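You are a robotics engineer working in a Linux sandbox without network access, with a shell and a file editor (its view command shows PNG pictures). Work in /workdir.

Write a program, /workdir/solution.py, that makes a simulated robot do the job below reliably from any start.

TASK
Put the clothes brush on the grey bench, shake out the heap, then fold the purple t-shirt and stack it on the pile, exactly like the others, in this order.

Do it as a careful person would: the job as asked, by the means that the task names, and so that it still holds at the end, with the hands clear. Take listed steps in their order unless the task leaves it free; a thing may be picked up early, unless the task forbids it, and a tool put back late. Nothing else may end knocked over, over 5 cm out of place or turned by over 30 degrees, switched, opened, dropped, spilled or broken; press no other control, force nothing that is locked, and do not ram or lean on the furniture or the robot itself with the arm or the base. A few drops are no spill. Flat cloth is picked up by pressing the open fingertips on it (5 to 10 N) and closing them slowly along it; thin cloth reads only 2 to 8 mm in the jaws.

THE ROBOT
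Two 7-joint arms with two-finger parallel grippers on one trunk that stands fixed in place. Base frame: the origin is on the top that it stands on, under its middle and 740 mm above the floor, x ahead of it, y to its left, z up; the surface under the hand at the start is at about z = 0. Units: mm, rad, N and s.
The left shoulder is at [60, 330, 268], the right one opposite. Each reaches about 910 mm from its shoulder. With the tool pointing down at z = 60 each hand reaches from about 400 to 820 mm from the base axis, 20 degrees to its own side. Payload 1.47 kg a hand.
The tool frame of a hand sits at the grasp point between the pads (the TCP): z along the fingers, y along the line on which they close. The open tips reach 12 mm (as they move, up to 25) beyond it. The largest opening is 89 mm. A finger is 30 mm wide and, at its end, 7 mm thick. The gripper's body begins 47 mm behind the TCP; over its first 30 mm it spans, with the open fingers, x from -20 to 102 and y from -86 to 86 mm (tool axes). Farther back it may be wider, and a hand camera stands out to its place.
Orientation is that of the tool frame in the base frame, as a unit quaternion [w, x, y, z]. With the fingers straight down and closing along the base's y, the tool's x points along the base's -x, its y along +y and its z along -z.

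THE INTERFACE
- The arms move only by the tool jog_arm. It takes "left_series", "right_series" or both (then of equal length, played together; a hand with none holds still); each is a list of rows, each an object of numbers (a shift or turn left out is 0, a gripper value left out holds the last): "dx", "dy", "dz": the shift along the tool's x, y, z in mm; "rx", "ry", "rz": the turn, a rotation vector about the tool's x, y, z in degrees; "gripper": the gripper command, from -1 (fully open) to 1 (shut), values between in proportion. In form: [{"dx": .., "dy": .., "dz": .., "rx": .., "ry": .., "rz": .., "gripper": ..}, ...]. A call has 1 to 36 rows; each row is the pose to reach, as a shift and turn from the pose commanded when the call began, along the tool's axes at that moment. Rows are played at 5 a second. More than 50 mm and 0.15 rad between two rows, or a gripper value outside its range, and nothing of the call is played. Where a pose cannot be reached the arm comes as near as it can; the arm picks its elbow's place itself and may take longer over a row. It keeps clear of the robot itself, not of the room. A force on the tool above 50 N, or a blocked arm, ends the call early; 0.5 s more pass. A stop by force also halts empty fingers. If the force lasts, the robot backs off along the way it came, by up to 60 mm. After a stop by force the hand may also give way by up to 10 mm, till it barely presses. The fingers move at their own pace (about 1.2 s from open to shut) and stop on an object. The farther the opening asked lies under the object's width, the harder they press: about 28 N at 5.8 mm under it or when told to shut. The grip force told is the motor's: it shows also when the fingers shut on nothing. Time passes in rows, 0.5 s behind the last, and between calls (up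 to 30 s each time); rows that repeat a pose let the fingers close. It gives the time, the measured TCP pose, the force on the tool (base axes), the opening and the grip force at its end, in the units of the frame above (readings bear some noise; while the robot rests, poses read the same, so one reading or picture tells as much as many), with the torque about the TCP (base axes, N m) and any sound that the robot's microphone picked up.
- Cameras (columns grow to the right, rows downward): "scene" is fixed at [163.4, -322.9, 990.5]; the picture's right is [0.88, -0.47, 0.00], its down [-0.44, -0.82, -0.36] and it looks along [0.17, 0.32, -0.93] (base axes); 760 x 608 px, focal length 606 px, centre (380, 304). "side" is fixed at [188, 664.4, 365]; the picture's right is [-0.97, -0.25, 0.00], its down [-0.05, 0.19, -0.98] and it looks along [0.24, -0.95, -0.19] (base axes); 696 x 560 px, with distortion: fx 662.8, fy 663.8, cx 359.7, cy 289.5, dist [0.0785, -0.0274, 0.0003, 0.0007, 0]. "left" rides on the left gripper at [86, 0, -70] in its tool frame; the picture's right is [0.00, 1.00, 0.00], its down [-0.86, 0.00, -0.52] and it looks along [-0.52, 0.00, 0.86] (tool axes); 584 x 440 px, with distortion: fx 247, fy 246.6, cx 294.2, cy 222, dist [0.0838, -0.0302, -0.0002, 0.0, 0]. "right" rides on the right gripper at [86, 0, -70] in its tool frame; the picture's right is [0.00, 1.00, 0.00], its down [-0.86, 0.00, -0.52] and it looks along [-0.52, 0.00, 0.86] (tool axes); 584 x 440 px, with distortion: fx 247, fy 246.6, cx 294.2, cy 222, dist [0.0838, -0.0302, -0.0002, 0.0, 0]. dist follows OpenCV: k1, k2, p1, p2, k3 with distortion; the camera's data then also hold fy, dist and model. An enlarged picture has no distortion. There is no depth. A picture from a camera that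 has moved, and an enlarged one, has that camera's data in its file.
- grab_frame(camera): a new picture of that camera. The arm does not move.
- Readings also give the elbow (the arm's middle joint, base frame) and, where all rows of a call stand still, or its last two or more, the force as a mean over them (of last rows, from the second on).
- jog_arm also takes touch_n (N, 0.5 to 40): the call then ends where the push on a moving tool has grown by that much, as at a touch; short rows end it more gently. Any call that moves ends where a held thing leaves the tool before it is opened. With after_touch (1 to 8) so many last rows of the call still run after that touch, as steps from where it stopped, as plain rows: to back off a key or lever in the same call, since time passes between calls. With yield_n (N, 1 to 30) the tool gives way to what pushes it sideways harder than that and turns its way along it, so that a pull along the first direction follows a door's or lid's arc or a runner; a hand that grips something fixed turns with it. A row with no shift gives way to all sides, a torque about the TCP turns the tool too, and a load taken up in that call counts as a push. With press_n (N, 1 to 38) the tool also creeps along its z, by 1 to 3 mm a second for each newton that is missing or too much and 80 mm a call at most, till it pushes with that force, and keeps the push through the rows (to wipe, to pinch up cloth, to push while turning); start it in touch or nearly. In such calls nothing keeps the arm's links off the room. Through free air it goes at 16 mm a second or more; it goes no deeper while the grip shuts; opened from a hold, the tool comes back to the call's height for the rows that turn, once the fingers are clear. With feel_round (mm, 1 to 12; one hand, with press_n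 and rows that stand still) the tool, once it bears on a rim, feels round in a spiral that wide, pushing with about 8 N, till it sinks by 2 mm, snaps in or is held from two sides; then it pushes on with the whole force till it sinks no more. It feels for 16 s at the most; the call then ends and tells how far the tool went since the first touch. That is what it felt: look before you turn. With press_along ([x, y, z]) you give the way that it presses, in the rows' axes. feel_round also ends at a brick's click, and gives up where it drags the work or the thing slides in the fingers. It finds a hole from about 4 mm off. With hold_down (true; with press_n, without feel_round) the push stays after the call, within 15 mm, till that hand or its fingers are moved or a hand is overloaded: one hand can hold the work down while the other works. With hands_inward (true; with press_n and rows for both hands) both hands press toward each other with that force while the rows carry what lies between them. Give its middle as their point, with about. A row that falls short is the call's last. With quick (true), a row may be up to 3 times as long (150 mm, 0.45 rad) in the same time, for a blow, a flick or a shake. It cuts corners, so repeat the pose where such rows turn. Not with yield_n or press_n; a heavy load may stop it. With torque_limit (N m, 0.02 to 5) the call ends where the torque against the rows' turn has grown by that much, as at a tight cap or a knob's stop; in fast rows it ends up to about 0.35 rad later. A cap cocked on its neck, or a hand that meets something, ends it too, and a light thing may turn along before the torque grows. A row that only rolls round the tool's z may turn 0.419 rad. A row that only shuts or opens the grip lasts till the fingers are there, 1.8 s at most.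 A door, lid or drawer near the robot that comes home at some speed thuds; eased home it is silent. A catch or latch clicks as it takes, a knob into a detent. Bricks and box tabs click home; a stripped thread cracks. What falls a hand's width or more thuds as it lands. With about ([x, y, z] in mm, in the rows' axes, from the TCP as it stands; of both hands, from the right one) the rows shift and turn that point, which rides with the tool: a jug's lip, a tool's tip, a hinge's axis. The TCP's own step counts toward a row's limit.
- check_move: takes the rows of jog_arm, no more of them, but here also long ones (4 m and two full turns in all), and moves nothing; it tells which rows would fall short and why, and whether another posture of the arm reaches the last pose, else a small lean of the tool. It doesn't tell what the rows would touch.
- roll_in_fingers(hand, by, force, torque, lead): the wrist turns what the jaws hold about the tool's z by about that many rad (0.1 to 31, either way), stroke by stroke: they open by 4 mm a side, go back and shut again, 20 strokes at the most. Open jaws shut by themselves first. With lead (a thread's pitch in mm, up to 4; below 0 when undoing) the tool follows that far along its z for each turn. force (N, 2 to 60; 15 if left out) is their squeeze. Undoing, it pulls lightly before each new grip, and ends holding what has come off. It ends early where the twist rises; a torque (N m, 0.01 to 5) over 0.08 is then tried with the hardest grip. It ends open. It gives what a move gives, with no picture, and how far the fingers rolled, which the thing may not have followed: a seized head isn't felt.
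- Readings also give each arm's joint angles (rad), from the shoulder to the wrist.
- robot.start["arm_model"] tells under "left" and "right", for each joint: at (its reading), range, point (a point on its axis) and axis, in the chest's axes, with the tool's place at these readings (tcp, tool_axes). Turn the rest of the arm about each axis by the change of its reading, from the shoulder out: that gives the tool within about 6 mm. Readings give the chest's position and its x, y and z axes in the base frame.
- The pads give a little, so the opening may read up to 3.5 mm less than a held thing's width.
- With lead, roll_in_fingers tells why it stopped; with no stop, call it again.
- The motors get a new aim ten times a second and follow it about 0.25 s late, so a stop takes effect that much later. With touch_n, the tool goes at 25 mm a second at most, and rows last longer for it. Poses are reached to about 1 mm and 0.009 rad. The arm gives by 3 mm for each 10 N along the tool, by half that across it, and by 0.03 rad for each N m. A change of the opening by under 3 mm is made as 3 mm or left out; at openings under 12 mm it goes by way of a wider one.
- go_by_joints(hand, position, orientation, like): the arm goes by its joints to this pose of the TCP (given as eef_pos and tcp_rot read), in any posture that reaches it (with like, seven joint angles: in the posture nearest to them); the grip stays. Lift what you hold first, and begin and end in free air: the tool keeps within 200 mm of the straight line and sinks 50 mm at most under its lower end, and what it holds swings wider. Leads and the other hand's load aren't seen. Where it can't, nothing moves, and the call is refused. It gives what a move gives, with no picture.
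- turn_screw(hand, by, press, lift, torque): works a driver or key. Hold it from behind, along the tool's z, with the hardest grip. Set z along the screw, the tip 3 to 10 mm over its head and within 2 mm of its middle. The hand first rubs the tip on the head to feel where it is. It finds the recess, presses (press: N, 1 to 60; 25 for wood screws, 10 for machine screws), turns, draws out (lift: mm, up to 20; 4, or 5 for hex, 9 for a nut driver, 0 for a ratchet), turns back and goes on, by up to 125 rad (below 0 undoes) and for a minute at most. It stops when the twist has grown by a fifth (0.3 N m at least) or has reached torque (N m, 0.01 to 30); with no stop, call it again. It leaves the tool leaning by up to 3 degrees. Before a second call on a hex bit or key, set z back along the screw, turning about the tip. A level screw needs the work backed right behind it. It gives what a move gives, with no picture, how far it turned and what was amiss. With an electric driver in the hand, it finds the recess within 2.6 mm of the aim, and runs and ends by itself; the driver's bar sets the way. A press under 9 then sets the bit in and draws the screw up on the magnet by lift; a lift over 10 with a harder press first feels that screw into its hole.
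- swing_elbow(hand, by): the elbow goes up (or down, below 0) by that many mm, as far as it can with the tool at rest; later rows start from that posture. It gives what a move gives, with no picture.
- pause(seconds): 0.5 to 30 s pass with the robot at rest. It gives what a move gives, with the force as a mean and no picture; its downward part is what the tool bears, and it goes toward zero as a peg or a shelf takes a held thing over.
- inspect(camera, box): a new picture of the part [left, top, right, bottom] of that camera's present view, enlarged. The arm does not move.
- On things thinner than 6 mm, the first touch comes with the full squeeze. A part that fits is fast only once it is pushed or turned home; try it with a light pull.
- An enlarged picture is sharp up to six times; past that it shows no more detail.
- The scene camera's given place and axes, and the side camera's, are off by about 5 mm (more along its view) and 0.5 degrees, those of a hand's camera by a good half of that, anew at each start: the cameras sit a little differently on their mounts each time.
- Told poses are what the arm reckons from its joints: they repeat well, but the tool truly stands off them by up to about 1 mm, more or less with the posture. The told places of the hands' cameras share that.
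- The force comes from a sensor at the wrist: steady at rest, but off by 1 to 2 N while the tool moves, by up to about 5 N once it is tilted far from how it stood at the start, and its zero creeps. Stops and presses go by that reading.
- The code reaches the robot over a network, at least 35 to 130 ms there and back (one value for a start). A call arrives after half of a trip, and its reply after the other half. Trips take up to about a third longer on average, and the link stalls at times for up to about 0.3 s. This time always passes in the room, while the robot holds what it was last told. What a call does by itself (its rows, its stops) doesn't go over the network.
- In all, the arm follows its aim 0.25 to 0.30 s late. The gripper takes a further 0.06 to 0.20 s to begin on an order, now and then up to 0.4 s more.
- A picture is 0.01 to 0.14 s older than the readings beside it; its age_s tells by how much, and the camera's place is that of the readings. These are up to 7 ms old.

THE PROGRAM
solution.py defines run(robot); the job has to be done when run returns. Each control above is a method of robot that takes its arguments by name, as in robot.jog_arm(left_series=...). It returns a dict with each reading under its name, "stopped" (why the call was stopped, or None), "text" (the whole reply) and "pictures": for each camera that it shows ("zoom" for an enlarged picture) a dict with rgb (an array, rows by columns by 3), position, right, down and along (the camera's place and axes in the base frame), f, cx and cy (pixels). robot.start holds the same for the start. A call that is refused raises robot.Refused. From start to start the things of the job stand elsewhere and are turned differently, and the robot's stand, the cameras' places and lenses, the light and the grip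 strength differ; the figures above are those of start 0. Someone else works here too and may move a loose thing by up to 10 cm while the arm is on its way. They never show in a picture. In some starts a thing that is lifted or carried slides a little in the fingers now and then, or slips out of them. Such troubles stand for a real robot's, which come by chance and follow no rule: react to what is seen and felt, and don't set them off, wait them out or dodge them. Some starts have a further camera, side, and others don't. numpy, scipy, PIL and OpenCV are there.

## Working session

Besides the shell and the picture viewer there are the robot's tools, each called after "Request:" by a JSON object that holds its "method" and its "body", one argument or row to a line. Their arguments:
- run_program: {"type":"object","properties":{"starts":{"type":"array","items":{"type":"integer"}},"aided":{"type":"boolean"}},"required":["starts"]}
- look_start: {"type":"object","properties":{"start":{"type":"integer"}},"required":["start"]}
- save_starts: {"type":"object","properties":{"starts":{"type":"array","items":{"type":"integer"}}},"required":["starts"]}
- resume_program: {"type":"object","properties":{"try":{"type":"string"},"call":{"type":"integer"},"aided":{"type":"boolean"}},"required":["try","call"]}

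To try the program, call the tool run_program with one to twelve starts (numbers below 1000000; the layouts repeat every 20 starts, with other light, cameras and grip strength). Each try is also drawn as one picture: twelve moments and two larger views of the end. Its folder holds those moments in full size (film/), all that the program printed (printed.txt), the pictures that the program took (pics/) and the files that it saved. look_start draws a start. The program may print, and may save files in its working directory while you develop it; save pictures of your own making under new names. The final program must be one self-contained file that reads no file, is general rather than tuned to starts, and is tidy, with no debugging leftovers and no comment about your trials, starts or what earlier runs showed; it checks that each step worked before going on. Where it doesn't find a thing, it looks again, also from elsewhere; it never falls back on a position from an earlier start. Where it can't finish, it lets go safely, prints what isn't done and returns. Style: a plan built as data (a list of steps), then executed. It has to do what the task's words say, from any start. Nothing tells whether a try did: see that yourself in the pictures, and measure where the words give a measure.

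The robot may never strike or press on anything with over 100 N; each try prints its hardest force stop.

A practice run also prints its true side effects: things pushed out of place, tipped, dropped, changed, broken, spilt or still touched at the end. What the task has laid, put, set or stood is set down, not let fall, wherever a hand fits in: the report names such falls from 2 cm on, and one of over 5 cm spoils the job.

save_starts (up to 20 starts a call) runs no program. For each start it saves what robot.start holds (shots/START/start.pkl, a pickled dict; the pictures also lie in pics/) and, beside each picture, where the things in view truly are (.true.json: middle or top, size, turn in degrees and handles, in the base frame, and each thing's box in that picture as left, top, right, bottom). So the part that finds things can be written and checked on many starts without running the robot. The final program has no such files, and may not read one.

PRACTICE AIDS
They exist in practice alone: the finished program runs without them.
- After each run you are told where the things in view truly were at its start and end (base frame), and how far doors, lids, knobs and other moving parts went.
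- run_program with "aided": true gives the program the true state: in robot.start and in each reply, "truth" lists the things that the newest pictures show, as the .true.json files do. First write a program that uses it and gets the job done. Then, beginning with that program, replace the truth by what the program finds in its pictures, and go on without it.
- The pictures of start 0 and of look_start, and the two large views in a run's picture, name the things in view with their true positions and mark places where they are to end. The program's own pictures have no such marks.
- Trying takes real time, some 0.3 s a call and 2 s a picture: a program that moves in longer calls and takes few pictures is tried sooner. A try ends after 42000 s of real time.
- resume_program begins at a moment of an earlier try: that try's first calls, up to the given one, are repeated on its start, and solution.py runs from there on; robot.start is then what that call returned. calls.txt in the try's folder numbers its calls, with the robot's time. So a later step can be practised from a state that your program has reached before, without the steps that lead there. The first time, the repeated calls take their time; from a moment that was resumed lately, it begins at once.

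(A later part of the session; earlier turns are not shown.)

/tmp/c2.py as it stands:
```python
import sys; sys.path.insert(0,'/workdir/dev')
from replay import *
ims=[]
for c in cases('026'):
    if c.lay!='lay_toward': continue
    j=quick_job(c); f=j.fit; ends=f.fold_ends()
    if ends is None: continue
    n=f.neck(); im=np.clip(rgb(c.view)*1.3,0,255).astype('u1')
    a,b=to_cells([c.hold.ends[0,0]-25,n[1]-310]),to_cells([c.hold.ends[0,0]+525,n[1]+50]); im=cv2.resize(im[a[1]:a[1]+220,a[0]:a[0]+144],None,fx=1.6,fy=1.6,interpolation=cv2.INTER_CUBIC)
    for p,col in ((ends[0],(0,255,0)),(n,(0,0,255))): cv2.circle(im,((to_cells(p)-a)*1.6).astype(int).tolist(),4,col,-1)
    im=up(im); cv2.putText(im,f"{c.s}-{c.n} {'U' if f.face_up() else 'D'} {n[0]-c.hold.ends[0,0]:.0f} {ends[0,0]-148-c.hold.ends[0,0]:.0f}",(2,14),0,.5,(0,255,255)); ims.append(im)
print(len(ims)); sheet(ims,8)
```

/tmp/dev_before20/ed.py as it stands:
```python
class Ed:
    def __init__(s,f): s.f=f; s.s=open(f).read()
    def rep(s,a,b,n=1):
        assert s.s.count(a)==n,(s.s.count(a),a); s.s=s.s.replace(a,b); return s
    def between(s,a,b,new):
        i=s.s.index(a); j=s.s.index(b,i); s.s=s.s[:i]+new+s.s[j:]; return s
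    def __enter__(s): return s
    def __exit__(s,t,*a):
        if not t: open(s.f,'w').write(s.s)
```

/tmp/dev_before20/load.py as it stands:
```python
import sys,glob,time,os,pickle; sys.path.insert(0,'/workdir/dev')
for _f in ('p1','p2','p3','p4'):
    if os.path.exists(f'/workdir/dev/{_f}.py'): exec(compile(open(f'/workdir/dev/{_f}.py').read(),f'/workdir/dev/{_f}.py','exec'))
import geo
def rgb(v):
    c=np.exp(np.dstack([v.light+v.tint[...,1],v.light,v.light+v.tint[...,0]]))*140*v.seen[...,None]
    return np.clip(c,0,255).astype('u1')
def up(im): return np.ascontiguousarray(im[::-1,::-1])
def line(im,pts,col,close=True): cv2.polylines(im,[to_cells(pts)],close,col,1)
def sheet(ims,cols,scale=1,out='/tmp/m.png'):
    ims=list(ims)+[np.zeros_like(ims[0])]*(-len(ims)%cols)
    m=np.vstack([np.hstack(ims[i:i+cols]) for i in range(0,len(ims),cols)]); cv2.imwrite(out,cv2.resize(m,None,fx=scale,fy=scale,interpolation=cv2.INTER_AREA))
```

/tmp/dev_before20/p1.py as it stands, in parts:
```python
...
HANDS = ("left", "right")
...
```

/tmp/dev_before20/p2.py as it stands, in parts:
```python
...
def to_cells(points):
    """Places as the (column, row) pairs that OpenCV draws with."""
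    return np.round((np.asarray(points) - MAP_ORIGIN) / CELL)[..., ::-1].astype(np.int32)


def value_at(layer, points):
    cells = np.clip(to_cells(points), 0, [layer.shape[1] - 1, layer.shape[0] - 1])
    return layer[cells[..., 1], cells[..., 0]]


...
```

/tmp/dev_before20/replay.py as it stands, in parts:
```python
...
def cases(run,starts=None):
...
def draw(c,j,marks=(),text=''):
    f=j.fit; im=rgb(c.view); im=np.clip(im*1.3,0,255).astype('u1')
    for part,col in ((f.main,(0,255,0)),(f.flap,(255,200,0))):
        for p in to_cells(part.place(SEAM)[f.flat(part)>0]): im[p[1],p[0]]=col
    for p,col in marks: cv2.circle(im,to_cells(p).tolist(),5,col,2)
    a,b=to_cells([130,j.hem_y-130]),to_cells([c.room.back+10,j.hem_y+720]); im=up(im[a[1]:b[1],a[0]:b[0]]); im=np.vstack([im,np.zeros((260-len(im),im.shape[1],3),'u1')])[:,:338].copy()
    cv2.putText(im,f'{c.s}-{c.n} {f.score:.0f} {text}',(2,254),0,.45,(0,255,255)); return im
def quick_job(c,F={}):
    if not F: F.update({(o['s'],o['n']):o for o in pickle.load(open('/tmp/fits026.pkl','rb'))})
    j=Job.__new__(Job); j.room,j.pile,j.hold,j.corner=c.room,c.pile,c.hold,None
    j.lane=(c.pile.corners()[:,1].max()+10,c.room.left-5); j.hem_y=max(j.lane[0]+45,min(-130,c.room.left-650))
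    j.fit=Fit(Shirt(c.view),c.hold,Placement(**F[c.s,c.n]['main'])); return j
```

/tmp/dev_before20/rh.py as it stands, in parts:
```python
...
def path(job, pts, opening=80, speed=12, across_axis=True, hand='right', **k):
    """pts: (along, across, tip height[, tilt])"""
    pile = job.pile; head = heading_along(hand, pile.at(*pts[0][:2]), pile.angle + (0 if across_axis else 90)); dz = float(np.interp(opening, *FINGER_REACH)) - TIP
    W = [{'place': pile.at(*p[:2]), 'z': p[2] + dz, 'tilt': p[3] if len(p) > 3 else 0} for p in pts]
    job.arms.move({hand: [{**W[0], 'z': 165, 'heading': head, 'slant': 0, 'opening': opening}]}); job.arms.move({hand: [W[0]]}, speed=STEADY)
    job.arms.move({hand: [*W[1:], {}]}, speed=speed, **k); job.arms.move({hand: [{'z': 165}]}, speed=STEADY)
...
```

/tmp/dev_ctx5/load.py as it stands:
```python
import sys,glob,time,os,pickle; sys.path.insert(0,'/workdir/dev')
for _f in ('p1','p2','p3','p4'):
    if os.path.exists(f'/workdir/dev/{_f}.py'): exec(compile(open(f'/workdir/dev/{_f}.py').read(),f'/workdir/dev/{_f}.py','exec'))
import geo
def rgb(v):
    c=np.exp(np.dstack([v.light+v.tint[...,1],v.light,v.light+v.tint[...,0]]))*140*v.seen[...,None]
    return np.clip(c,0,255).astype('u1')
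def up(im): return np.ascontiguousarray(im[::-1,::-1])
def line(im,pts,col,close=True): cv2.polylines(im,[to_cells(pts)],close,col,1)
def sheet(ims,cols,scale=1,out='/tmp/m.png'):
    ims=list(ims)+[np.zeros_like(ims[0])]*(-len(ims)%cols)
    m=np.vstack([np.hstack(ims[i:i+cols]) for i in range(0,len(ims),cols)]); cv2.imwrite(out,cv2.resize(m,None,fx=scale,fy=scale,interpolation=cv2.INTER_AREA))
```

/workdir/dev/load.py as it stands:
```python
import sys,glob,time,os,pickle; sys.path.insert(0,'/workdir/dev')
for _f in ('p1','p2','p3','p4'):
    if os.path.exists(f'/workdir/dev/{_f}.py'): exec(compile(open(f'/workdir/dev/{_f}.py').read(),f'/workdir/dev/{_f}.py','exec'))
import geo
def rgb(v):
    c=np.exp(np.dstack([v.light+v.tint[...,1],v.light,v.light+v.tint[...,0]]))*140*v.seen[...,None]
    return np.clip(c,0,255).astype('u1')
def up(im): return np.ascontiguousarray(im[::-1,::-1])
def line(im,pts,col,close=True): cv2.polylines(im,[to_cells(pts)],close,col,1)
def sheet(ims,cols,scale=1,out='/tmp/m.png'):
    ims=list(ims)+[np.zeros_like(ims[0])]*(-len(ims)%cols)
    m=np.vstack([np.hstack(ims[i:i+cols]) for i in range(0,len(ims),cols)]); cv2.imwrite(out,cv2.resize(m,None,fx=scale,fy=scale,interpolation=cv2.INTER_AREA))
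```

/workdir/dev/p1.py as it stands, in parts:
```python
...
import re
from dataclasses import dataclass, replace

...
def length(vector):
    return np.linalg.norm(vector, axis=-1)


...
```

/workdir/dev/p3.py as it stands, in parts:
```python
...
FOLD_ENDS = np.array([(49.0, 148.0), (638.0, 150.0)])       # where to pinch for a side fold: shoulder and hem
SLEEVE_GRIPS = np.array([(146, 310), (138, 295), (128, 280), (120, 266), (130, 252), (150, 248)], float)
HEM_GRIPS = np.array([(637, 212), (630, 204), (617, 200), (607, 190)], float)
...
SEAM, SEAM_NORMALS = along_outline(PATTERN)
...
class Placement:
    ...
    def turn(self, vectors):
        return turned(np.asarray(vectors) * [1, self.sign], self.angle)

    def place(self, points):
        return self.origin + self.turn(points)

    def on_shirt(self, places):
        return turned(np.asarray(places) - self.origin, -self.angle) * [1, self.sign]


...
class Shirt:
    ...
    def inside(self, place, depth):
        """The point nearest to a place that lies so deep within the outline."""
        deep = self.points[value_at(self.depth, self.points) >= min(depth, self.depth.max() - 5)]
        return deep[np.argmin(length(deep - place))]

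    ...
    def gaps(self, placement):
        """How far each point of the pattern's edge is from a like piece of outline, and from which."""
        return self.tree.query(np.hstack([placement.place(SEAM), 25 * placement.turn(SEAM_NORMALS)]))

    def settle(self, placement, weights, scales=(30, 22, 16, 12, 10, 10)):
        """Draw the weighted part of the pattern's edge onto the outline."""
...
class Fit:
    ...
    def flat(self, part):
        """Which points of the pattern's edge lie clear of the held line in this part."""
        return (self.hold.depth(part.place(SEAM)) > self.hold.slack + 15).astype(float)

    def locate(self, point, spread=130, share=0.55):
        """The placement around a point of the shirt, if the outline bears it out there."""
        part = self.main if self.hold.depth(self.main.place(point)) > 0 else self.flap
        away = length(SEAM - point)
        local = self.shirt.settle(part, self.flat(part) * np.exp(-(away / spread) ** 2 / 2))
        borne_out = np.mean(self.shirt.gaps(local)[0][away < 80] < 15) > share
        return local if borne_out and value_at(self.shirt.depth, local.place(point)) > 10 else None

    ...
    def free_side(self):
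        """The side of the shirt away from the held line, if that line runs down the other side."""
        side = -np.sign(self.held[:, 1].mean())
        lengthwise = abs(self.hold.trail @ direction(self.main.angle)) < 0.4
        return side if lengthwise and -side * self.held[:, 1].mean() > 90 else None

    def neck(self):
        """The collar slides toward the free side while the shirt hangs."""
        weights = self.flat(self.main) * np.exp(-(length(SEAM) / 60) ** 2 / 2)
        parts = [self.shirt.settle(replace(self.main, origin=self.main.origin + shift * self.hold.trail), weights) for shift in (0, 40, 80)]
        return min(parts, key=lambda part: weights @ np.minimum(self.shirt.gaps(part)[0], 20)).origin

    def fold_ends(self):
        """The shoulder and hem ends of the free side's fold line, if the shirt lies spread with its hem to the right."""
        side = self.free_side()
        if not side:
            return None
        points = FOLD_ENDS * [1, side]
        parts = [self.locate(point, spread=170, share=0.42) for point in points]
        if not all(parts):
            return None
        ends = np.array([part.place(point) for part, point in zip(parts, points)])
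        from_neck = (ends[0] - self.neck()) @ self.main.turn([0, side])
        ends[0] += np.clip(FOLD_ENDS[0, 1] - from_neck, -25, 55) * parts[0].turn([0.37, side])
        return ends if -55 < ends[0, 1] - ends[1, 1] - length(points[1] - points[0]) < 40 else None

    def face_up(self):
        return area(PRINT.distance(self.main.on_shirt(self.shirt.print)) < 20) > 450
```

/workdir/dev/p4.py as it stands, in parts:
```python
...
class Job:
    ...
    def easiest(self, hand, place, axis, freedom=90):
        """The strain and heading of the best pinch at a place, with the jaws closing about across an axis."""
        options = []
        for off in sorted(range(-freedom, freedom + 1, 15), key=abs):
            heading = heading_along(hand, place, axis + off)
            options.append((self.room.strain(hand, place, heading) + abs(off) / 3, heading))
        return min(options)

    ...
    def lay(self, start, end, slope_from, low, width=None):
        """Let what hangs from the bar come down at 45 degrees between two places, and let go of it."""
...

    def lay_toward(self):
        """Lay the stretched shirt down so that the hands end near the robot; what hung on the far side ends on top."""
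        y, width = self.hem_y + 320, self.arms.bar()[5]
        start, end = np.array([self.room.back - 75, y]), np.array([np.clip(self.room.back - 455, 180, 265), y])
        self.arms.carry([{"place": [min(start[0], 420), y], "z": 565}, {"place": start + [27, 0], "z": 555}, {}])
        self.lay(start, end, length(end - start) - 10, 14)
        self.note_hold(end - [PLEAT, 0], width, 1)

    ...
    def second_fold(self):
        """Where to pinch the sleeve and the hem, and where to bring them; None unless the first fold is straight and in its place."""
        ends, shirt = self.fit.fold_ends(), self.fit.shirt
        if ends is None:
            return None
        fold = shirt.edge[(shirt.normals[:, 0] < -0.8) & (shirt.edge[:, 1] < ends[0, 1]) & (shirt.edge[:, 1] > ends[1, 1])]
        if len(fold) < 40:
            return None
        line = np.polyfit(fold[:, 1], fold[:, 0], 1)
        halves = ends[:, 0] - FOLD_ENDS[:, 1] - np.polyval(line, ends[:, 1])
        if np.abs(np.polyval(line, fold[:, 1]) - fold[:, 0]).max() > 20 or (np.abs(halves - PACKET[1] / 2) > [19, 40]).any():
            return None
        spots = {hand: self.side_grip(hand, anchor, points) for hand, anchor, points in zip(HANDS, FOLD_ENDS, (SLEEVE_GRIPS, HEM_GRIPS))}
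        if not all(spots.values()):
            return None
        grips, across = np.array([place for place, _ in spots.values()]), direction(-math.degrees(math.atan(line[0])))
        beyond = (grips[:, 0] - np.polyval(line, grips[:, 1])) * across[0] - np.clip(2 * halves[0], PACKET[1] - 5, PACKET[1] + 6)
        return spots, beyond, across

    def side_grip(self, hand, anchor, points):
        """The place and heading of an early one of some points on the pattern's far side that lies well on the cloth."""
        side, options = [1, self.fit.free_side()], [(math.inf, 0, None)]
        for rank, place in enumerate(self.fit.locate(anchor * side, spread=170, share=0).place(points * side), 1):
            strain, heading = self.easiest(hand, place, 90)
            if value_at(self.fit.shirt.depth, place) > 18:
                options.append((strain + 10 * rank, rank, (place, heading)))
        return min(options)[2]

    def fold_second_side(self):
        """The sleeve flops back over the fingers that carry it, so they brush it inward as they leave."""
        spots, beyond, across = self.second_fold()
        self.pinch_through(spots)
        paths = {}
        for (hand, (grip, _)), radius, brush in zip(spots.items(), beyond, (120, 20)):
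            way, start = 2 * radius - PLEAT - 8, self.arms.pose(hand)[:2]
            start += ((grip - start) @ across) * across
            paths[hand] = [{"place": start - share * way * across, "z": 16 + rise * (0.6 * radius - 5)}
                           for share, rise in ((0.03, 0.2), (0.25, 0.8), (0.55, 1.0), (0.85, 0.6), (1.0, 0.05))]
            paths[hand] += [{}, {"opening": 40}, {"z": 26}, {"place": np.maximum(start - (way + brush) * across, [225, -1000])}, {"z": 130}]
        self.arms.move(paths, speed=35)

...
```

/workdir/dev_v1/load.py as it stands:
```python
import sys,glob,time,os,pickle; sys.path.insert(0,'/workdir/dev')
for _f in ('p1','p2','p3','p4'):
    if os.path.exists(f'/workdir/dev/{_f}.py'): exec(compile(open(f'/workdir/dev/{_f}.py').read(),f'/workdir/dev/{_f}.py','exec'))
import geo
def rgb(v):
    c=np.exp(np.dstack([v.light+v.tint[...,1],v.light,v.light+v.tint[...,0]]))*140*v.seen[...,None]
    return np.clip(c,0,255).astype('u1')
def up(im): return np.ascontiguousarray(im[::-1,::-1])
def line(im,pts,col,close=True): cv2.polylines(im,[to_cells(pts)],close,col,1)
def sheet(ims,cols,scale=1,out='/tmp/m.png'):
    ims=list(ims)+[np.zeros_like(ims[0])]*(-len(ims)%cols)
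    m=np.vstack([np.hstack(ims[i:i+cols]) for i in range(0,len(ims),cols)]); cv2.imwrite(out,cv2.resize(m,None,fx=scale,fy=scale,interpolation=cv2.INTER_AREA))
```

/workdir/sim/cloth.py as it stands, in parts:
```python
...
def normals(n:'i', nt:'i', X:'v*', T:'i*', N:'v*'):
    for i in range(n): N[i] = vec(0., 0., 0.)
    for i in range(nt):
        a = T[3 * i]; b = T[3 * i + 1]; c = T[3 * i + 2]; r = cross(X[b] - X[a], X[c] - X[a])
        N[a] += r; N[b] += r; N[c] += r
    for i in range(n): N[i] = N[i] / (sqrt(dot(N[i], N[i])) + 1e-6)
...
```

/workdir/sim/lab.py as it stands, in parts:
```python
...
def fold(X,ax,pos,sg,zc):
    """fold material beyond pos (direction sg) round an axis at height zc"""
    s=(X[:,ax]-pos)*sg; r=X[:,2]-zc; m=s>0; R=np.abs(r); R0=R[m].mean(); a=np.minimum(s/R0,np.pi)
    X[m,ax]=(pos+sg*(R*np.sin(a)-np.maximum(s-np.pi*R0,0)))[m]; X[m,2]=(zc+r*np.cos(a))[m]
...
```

View /tmp/m.png

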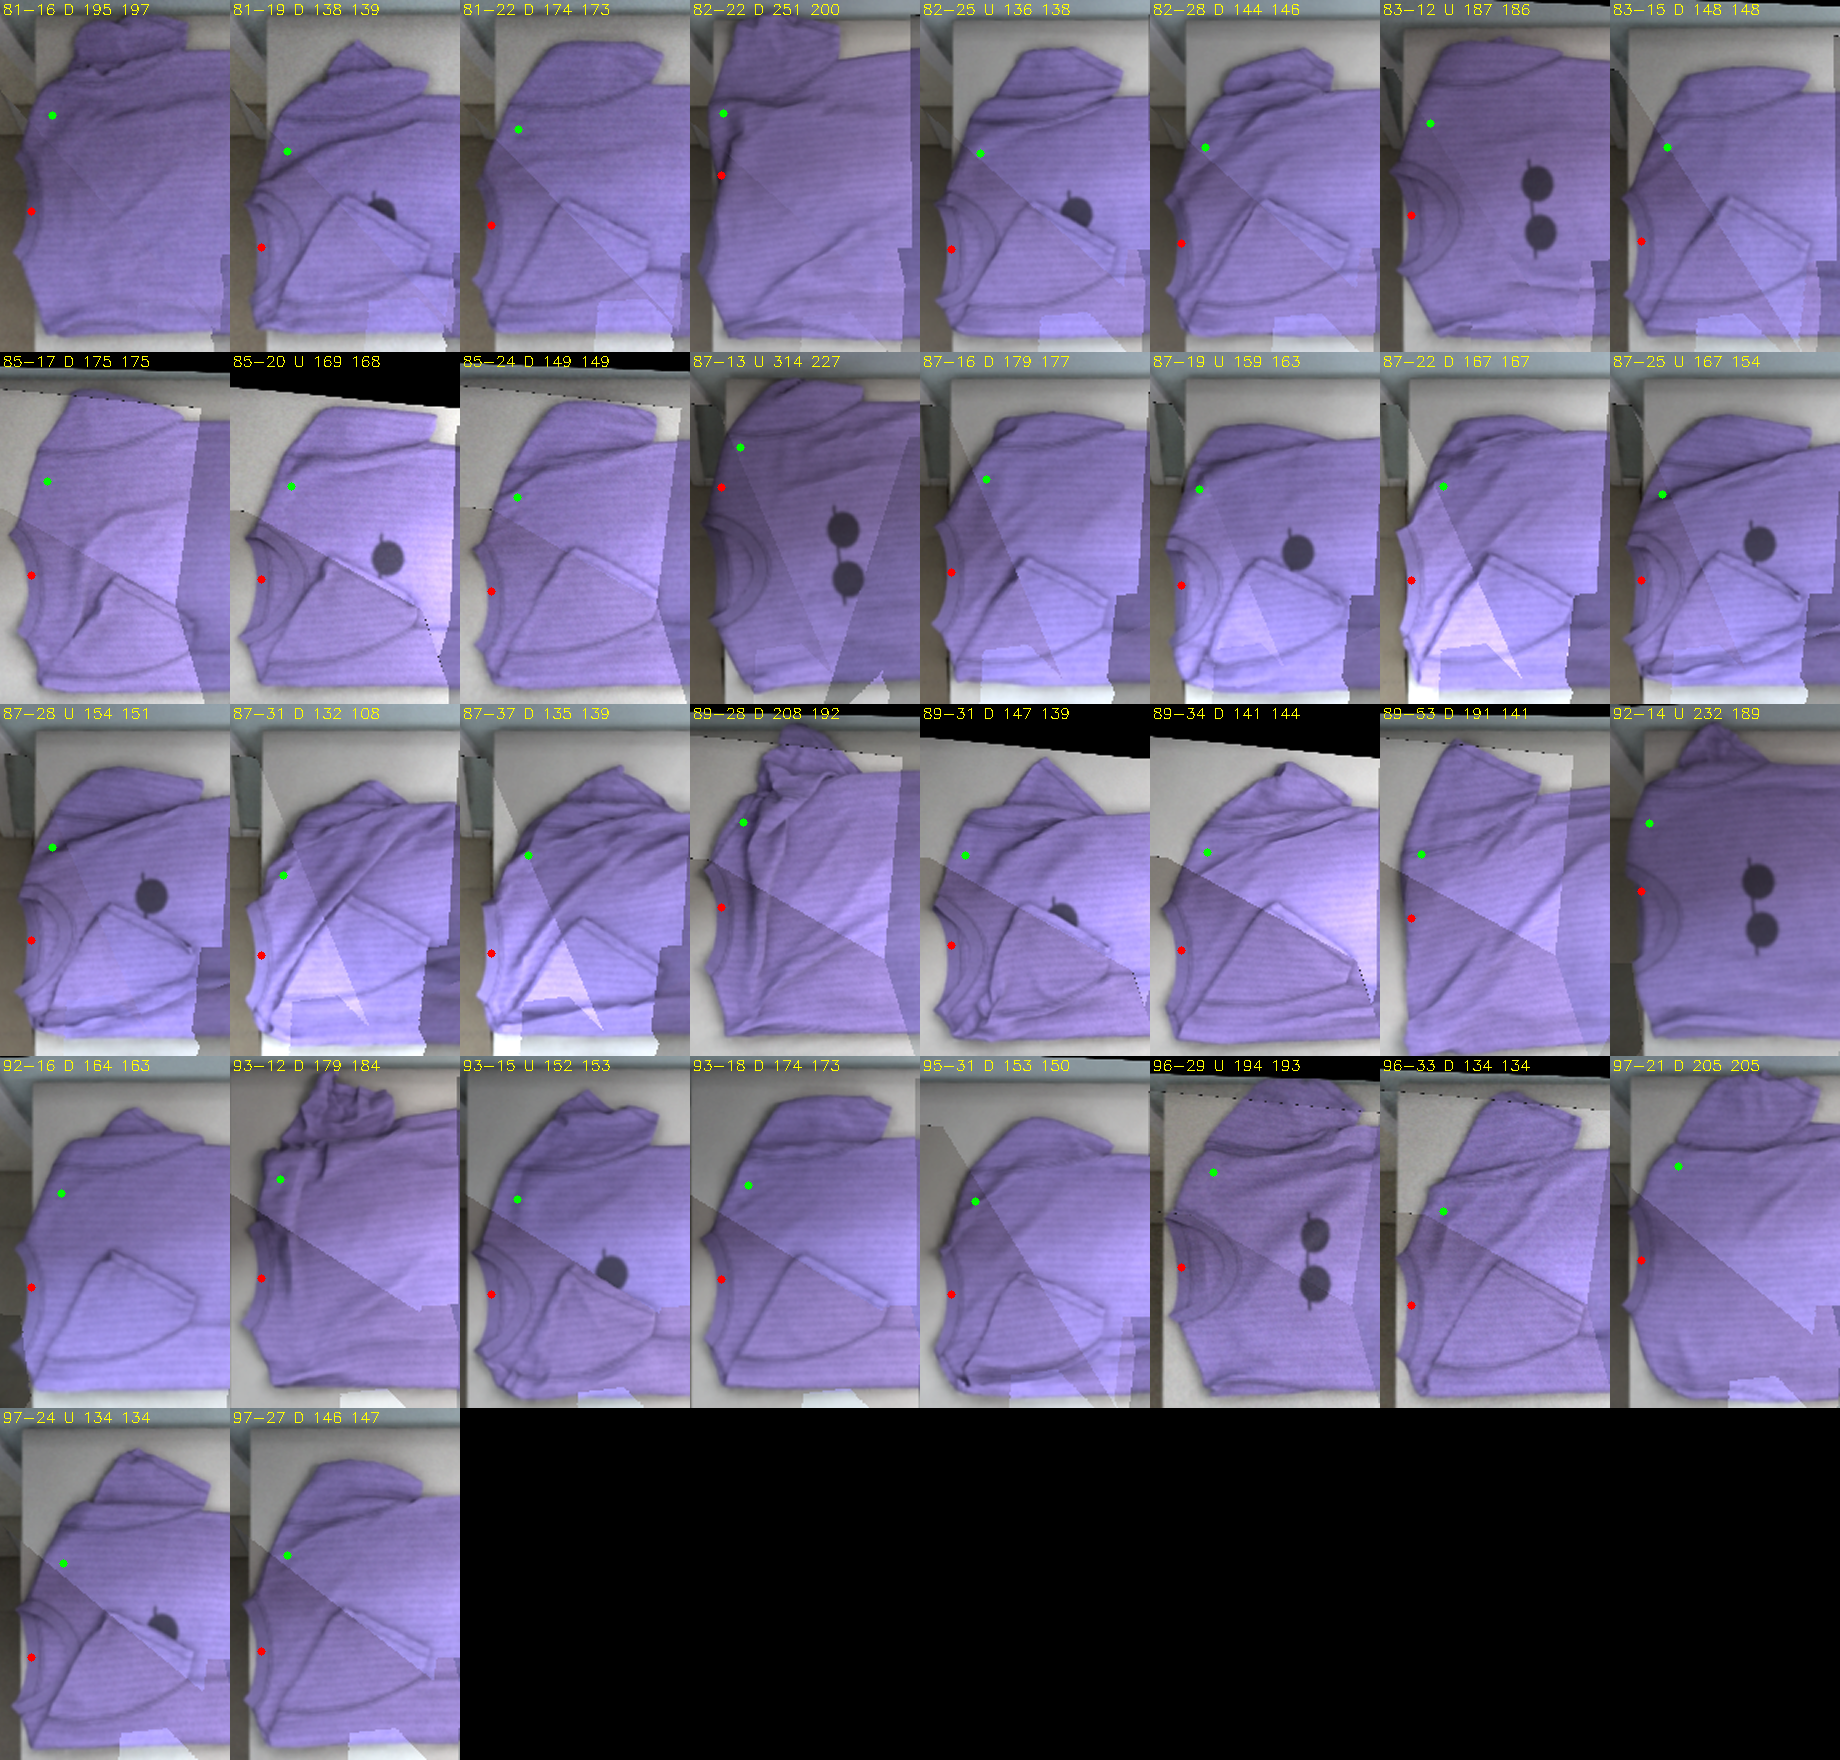

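```bash
cd /workdir && cat > /tmp/c3.py <<'EOF'
import sys; sys.path.insert(0,'/workdir/dev')
from replay import *
for c in cases('026'):
    j=quick_job(c); f=j.fit; ends=f.fold_ends()
    if ends is None: continue
    out=[]
    for sig in (60,75):
        weights = f.flat(f.main) * np.exp(-(length(SEAM) / sig) ** 2 / 2)
        parts = [f.shirt.settle(replace(f.main, origin=f.main.origin + shift * f.hold.trail), weights) for shift in (-80,-40,0, 40, 80)]
        out.append(' '.join(f"{(p.origin-f.main.origin)@f.hold.trail:4.0f}:{weights @ np.minimum(f.shirt.gaps(p)[0], 20)/weights.sum():4.1f}" for p in parts))
    print(f'{c.s}-{c.n}',c.lay[4:],' | '.join(out))
EOF
python3 /tmp/c3.py
```

```text
81-16 toward -101: 7.6   -1: 8.2   14: 6.7   25: 7.5   48: 7.1 | -105: 7.7   -6:10.1   15: 8.2   21: 8.9   48: 8.1
81-19 toward  -60:13.0  -17: 7.4   19: 5.0   22: 5.7   37: 7.7 |  -61:14.2  -15: 8.7   20: 5.4   22: 6.0   37: 7.7
81-22 toward  -85:13.4   -4: 6.4    8: 7.3   25: 6.4   38: 7.0 |  -75:14.3   -2: 7.9   12: 8.1   23: 7.3   38: 8.0
82-22 toward  -84:12.2  -17:11.6    1:10.1   15: 8.5   96: 8.0 |  -84:12.5  -22:12.2   -3:11.5    8:10.3  105: 8.9
82-25 toward  -56:15.0   -3: 5.6   10: 5.2   13: 4.8   24: 6.3 |  -52:15.3    2: 6.6   11: 5.6   12: 5.4   23: 6.5
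82-28 toward  -80:13.1   -7: 8.3   17: 5.7   18: 5.9   30: 6.7 |  -71:14.3   -4:10.1   17: 6.5   18: 6.5   30: 7.4
83-12 toward  -39: 6.5  -22: 6.8  -13: 7.0    4: 8.2  113: 7.4 |  -37: 8.1  -20: 7.8  -15: 7.8    5: 9.6  116: 7.3
83-15 toward  -88:16.0   -5: 6.8    2: 6.4    9: 5.9   98:13.2 |  -82:16.2    1: 7.0    3: 7.1    7: 7.1  104:11.8
85-17 toward  -46: 7.5  -28: 7.4  -12: 7.3   19:12.4   98: 8.8 |  -41: 7.9  -22: 8.6  -15: 8.4   17:12.7  106: 7.3
85-20 toward  -44:13.2  -10: 6.0    6: 6.6   18: 5.9  105:12.0 |  -53:15.0   -7: 7.6    8: 7.7   18: 6.8  119: 9.5
85-24 toward  -54:13.8  -10: 6.9    1: 6.5    9: 6.3   99:12.0 |  -46:13.8   -1: 7.1    4: 6.8    8: 6.7  109:10.1
87-13 toward  -44: 6.1  -31: 6.8  -16: 6.9   54:13.2  102: 6.2 |  -38: 7.7  -30: 7.8  -18: 8.0   56:12.9  104: 6.3
87-16 toward  -96:13.2   -5: 6.4    5: 6.7   11: 6.1   23: 7.7 |  -99:12.9   -0: 7.5    5: 7.3    8: 7.3   28: 9.3
87-19 toward  -50:12.7  -17: 8.2   23: 6.1   33: 5.1   40: 5.8 |  -35:11.5  -19:10.2   28: 6.6   33: 5.7   39: 6.6
87-22 toward  -71:13.0  -13: 6.5    5: 5.2    7: 5.1   24: 8.7 |  -72:13.1   -8: 6.7    5: 5.8    6: 5.7   26: 9.6
87-25 toward  -84:11.8  -59:13.3   33: 5.7   39: 5.7   55: 5.5 |  -88:11.5  -48:14.3   37: 7.0   40: 6.0   53: 6.5
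87-28 toward  -73:12.5   -6:11.2   18: 7.9   43: 5.7   58: 5.8 |  -76:12.2   -6:12.2   32: 7.9   44: 6.2   56: 6.7
87-31 toward  -58:11.5  -51:11.7  -34:12.3   68: 3.1   69: 3.2 |  -61:10.8  -56:10.8  -35:12.5   68: 3.4   68: 3.4
87-37 toward  -71:11.3  -51:12.1   39: 5.3   47: 4.3   49: 3.7 |  -73:11.1  -54:11.7   41: 4.6   47: 4.3   48: 4.0
89-28 toward  -87: 8.5  -34:15.5   15: 6.3   40: 6.7   56: 6.2 |  -91: 8.7  -32:15.7   20: 8.3   40: 8.0   54: 7.7
89-31 toward  -84:13.0  -72:13.3   32: 6.9   68: 3.5   70: 4.4 |  -87:12.0  -79:12.6   60: 4.5   68: 3.8   69: 4.4
89-34 toward  -92:12.5   -4: 7.8   40: 5.2   46: 4.3   47: 4.3 |  -97:12.1   -6:10.4   43: 5.3   45: 4.7   46: 4.7
89-53 toward  -55: 8.0  -41: 7.8   -6: 8.3   52: 7.9   93: 6.3 |  -56: 9.3  -42: 8.8   -4: 9.3   64: 7.9   95: 6.0
92-14 toward  -73:11.0  -39: 7.8   14: 8.1   44: 7.6   78:12.7 |  -74:11.7  -40: 8.7   24: 8.4   49: 9.6   73:12.7
92-16 toward  -39:11.6  -13: 6.5   -6: 6.3   16: 6.3   73:14.6 |  -43:13.7   -7: 7.7   -4: 7.6   15: 7.2   79:14.1
93-12 toward  -98: 8.3  -74:12.2   27: 6.5   31: 6.3   56: 7.3 |  -99: 8.8  -73:12.4   26: 7.9   30: 7.4   56: 8.3
93-15 toward  -88:15.1   -5: 6.7   16: 6.3   23: 5.6   30: 6.0 |  -87:15.1   -2: 8.4   18: 6.9   22: 6.2   30: 6.6
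93-18 toward  -82:14.6  -14: 7.1    9: 7.2   18: 6.5   95:14.0 |  -82:14.8  -12: 7.9   11: 7.7   17: 7.4  106:12.0
95-31 toward  -82:14.7   -1: 7.1   21: 6.5   32: 5.2   42: 5.6 |  -83:14.7   -3: 9.8   27: 6.2   33: 5.7   41: 6.0
96-29 toward  -93:10.8    5: 5.4    9: 5.4   12: 5.2   28: 7.2 | -102: 8.9    8: 6.0   10: 5.8   11: 5.7   31: 8.9
96-33 toward  -43:13.0   -1: 5.4    5: 5.4    7: 5.5   19: 6.2 |  -45:13.5    2: 5.3    5: 5.6    6: 5.8   20: 7.2
97-21 toward  -92: 9.1    5: 7.8   23: 6.1   25: 6.5   34: 6.7 |  -92: 9.7    5: 9.1   23: 7.0   24: 7.0   28: 6.9
97-24 toward  -97:13.2   -1: 6.6   12: 5.6   17: 6.2   29: 6.1 |  -97:13.2    5: 6.7   13: 6.1   15: 6.4   28: 6.7
97-27 toward  -88:14.9   -5: 6.4   -1: 6.1    3: 5.8   84:13.7 |  -83:15.3   -2: 6.8   -0: 6.7    2: 6.3   93:12.0
```

```bash
cd /workdir/dev && PYTHONPATH=. python3 - <<'EOF'
from ed import Ed
with Ed('p3.py') as e:
    e.between('    def neck(self)','    def fold_ends','''    def neck(self):
        """The middle of the notch between the collar's points, which slides aside while the shirt hangs."""
        edge = self.main.on_shirt(self.shirt.edge)
        edge = edge[(np.abs(edge) < [90, 210]).all(axis=1)]
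        notches = [(0.0, 0.0)]
        for one, other in itertools.permutations(edge, 2):
            if 135 < other[1] - one[1] < 180:
                share = (edge[:, 1] - one[1]) / (other[1] - one[1])
                below = edge[:, 0] - one[0] - share * (other[0] - one[0])
                parts = [below[np.abs(share - middle) < half] for middle, half in ((-0.2, 0.1), (0.5, 0.4), (1.2, 0.1))]
                if all(len(part) and part.mean() > 3 for part in parts):
                    notches.append((parts[1].mean() - abs(other[0] - one[0]) / 6, (one[1] + other[1]) / 2))
        return self.main.place([0, max(notches)[1]])

''')
with Ed('p1.py') as e: e.rep('from dataclasses import dataclass, replace','from dataclasses import dataclass')
EOF
cd /workdir; time python3 /tmp/c2.py
```

```text
35
real	0m9.909s
user	0m8.331s
sys	0m0.823s
```

View /tmp/m.png

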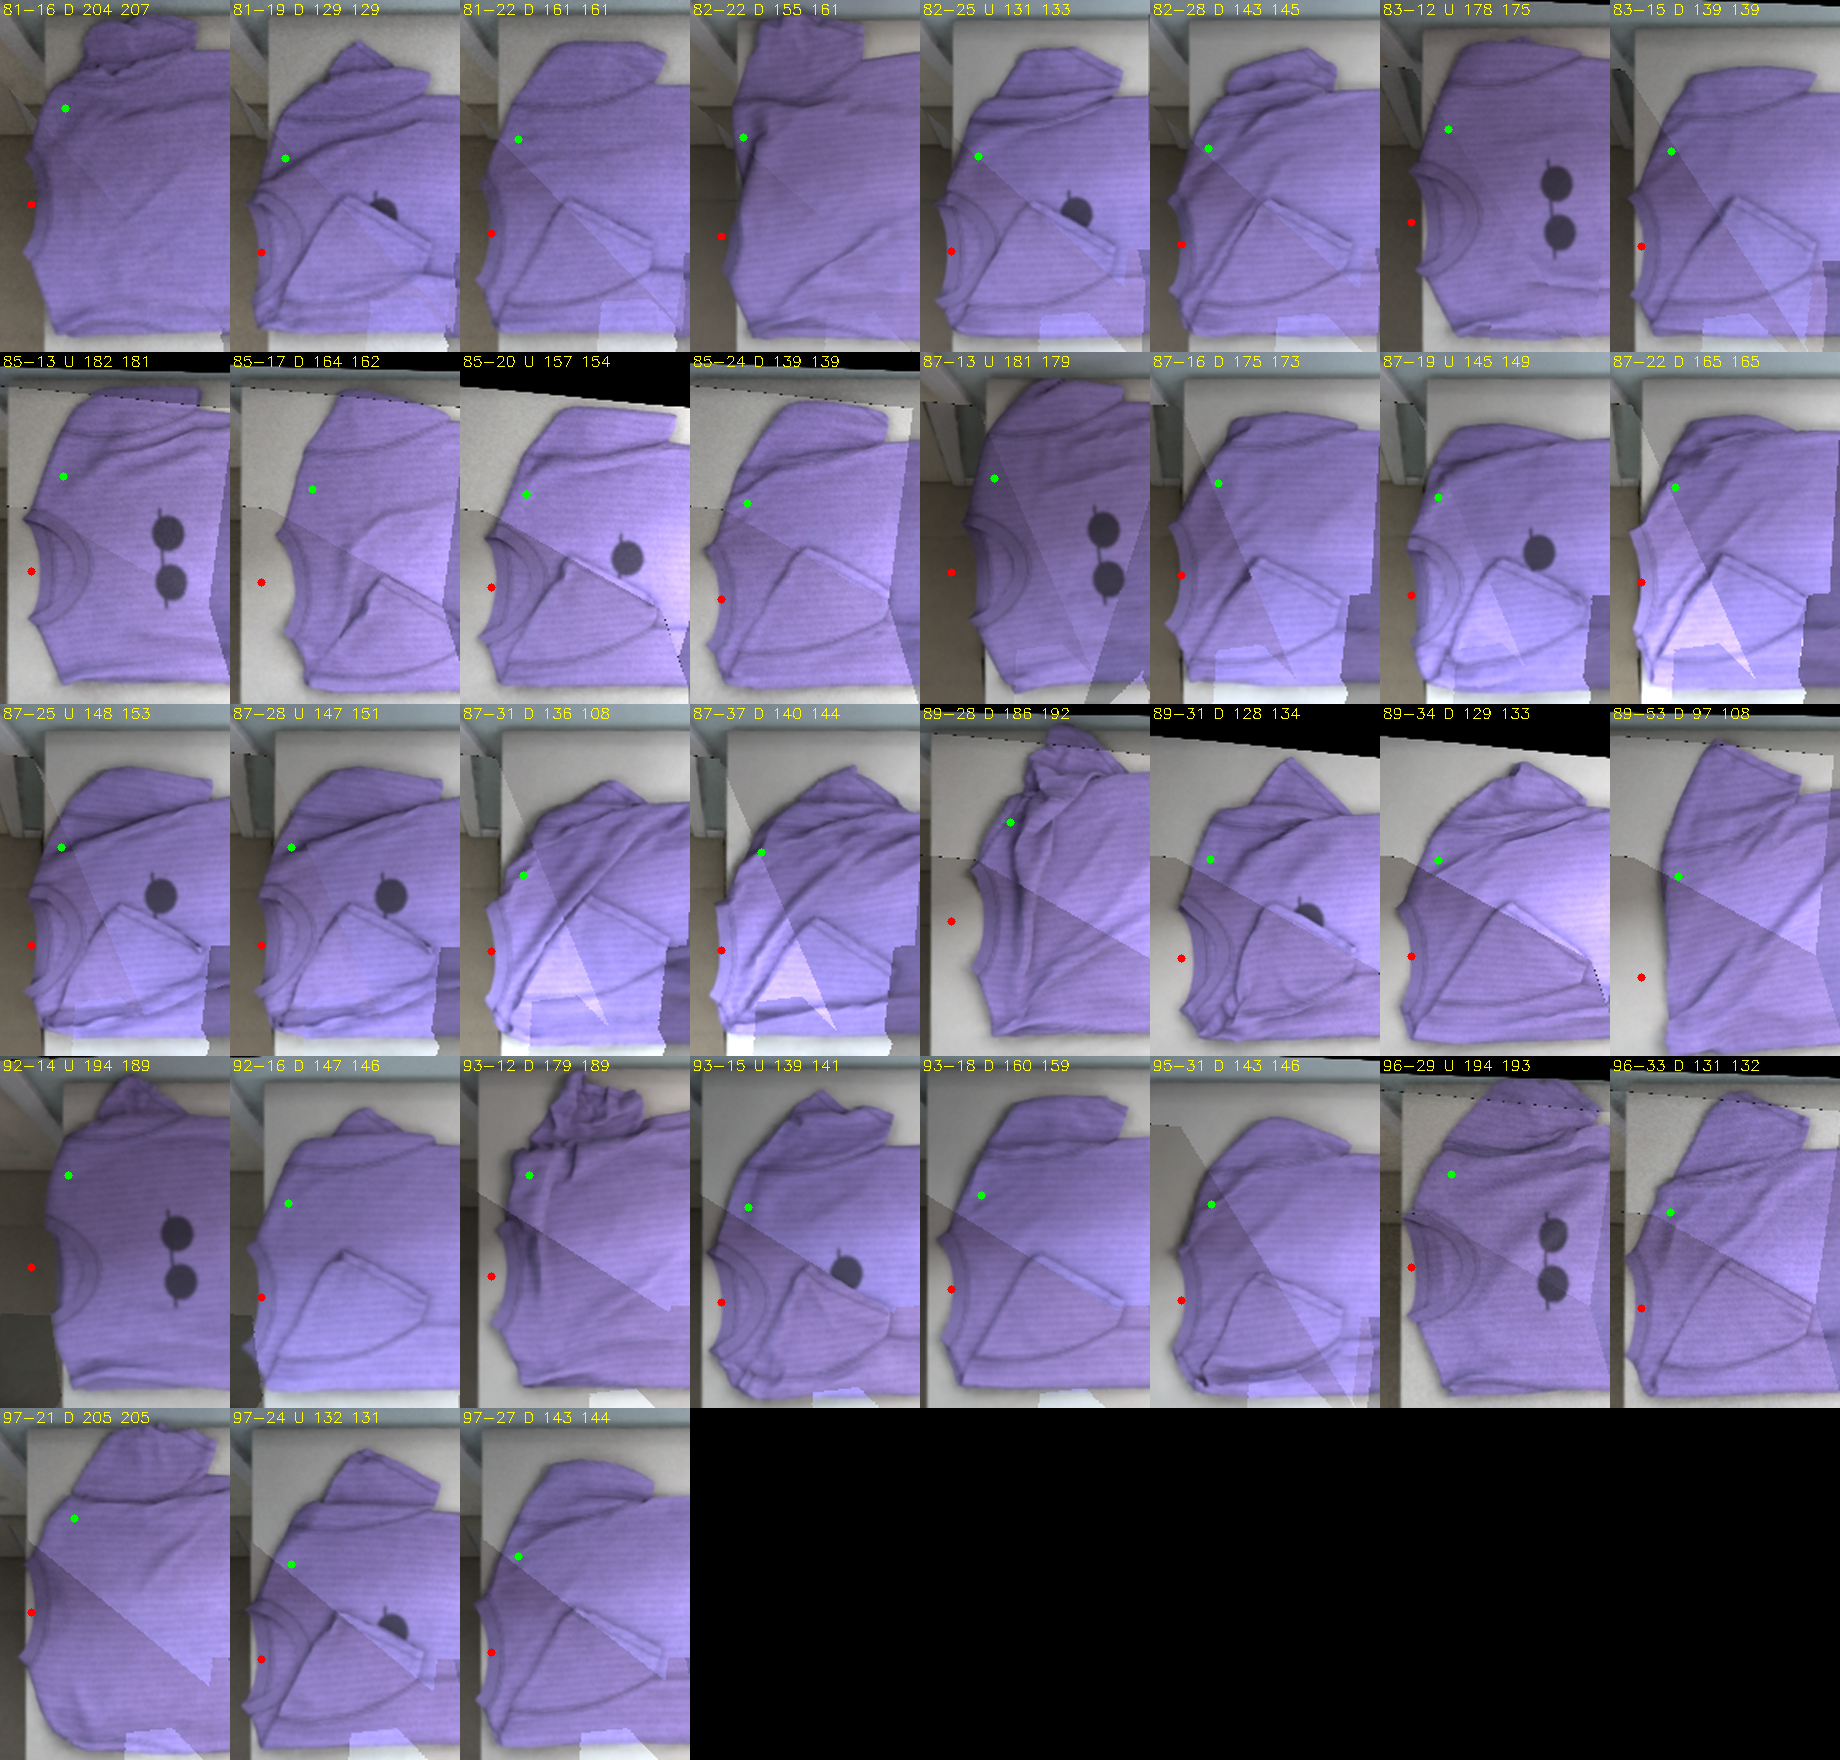

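```bash
cd /workdir/dev && PYTHONPATH=. python3 - <<'EOF'
from ed import Ed
with Ed('p3.py') as e:
    e.rep('''        ends[0] += np.clip(FOLD_ENDS[0, 1] - from_neck, -25, 55) * parts[0].turn([0.37, side])
''','''        ends[0] = self.shirt.inside(ends[0] + np.clip(FOLD_ENDS[0, 1] - from_neck, -35, 85) * parts[0].turn([0.37, side]), 22)
''')
    e.between('SLEEVE_GRIPS =','PRINT =','''SIDE_GRIPS = {                  # where to take the second side, each with a cost: the nearer to the cuff or corner the better
    "left": np.array([(down, out, 0.9 * (310 - out) + 0.25 * abs(down - 146)) for down in range(130, 211, 16) for out in range(250, 311, 12)]),
    "right": np.array([(637, 212, 0), (630, 204, 10), (617, 200, 20), (607, 190, 30)], float)}
''')
with Ed('p4.py') as e:
    e.rep('''{hand: self.side_grip(hand, anchor, points) for hand, anchor, points in zip(HANDS, FOLD_ENDS, (SLEEVE_GRIPS, HEM_GRIPS))}''','''{hand: self.side_grip(hand, anchor) for hand, anchor in zip(HANDS, FOLD_ENDS)}''')
    e.between('    def side_grip','    def fold_second_side','''    def side_grip(self, hand, anchor):
        """The place and heading of the best grip on the free side that lies well on the cloth; or None."""
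        side, options = [1, self.fit.free_side()], [(math.inf, None)]
        part = self.fit.locate(anchor * side, spread=170, share=0)
        for place, cost in zip(part.place(SIDE_GRIPS[hand][:, :2] * side), SIDE_GRIPS[hand][:, 2]):
            if (depth := value_at(self.fit.shirt.depth, place)) > 18:
                strain, heading = self.easiest(hand, place, 90)
                options.append((strain + cost + 2 * max(27 - depth, 0), (place, heading)))
        return min(options, key=lambda option: option[0])[1]

''')
EOF
cat > /tmp/c4.py <<'EOF'
import sys; sys.path.insert(0,'/workdir/dev')
from replay import *
ims=[]
for c in cases('026'):
    if c.lay!='lay_toward' or 'first' not in c.step: continue
    j=quick_job(c); f=j.fit; ends=f.fold_ends()
    if ends is None: print(c.s,c.n,'no ends'); continue
    shirt=f.shirt; fold = shirt.edge[(shirt.normals[:, 0] < -0.8) & (shirt.edge[:, 1] < ends[0, 1]) & (shirt.edge[:, 1] > ends[1, 1])]
    ln = np.polyfit(fold[:, 1], fold[:, 0], 1); halves = ends[:, 0] - FOLD_ENDS[:, 1] - np.polyval(ln, ends[:, 1])
    t=time.time(); r=j.second_fold(); dt=time.time()-t; g=j.side_grip('left',FOLD_ENDS[0])
    print(c.s,c.n,'U' if f.face_up() else 'D',halves.round(),'bend',np.abs(np.polyval(ln, fold[:, 1]) - fold[:, 0]).max().round(),r and r[1].round(),round(dt,2))
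    n=f.neck(); im=np.clip(rgb(c.view)*1.3,0,255).astype('u1')
    a=to_cells([c.hold.ends[0,0]-25,n[1]-310]); im=cv2.resize(im[a[1]:a[1]+220,a[0]:a[0]+144],None,fx=1.4,fy=1.4,interpolation=cv2.INTER_CUBIC)
    for p,col in ((ends[0],(0,255,0)),(n,(0,0,255)))+(((g[0],(0,255,255)),) if g else ()): cv2.circle(im,((to_cells(p)-a)*1.4).astype(int).tolist(),4,col,-1)
    im=up(im); cv2.putText(im,f"{c.s}-{c.n} {'U' if f.face_up() else 'D'} {r and r[1].round()}",(2,14),0,.5,(0,255,255)); ims.append(im)
sheet(ims,8)
EOF
python3 /tmp/c4.py
```

```text
81 19 D [120. 131.] bend 5.0 None 0.01
81 22 D [157. 144.] bend 4.0 [108.  66.] 0.29
82 25 U [136. 140.] bend 5.0 [116.  73.] 0.29
82 28 D [148. 149.] bend 3.0 [110.  71.] 0.26
83 15 D [138. 139.] bend 4.0 [114.  72.] 0.11
85 20 U [149. 132.] bend 9.0 [102.  46.] 0.21
85 24 D [138. 138.] bend 4.0 [110.  71.] 0.24
87 16 D [167. 143.] bend 3.0 None 0.02
87 19 U [155. 154.] bend 8.0 [99. 76.] 0.16
87 22 D [171. 150.] bend 4.0 None 0.02
87 25 U [148. 146.] bend 4.0 [89. 68.] 0.26
87 31 D [146. 164.] bend 6.0 [81. 86.] 0.24
87 34 no ends
87 37 D [136. 128.] bend 3.0 [88. 60.] 0.22
89 31 D [133. 126.] bend 5.0 [89. 59.] 0.24
89 34 D [137. 133.] bend 4.0 [102.  66.] 0.23
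92 16 D [145. 128.] bend 6.0 [102.  50.] 0.14
93 15 U [154. 145.] bend 5.0 [122.  67.] 0.26
93 18 D [151. 144.] bend 4.0 [113.  66.] 0.24
95 31 D [153. 128.] bend 4.0 [94. 50.] 0.27
96 33 D [135. 132.] bend 6.0 [106.  65.] 0.33
97 24 U [136. 108.] bend 6.0 [123.  41.] 0.33
97 27 D [145. 140.] bend 7.0 [105.  63.] 0.2
```

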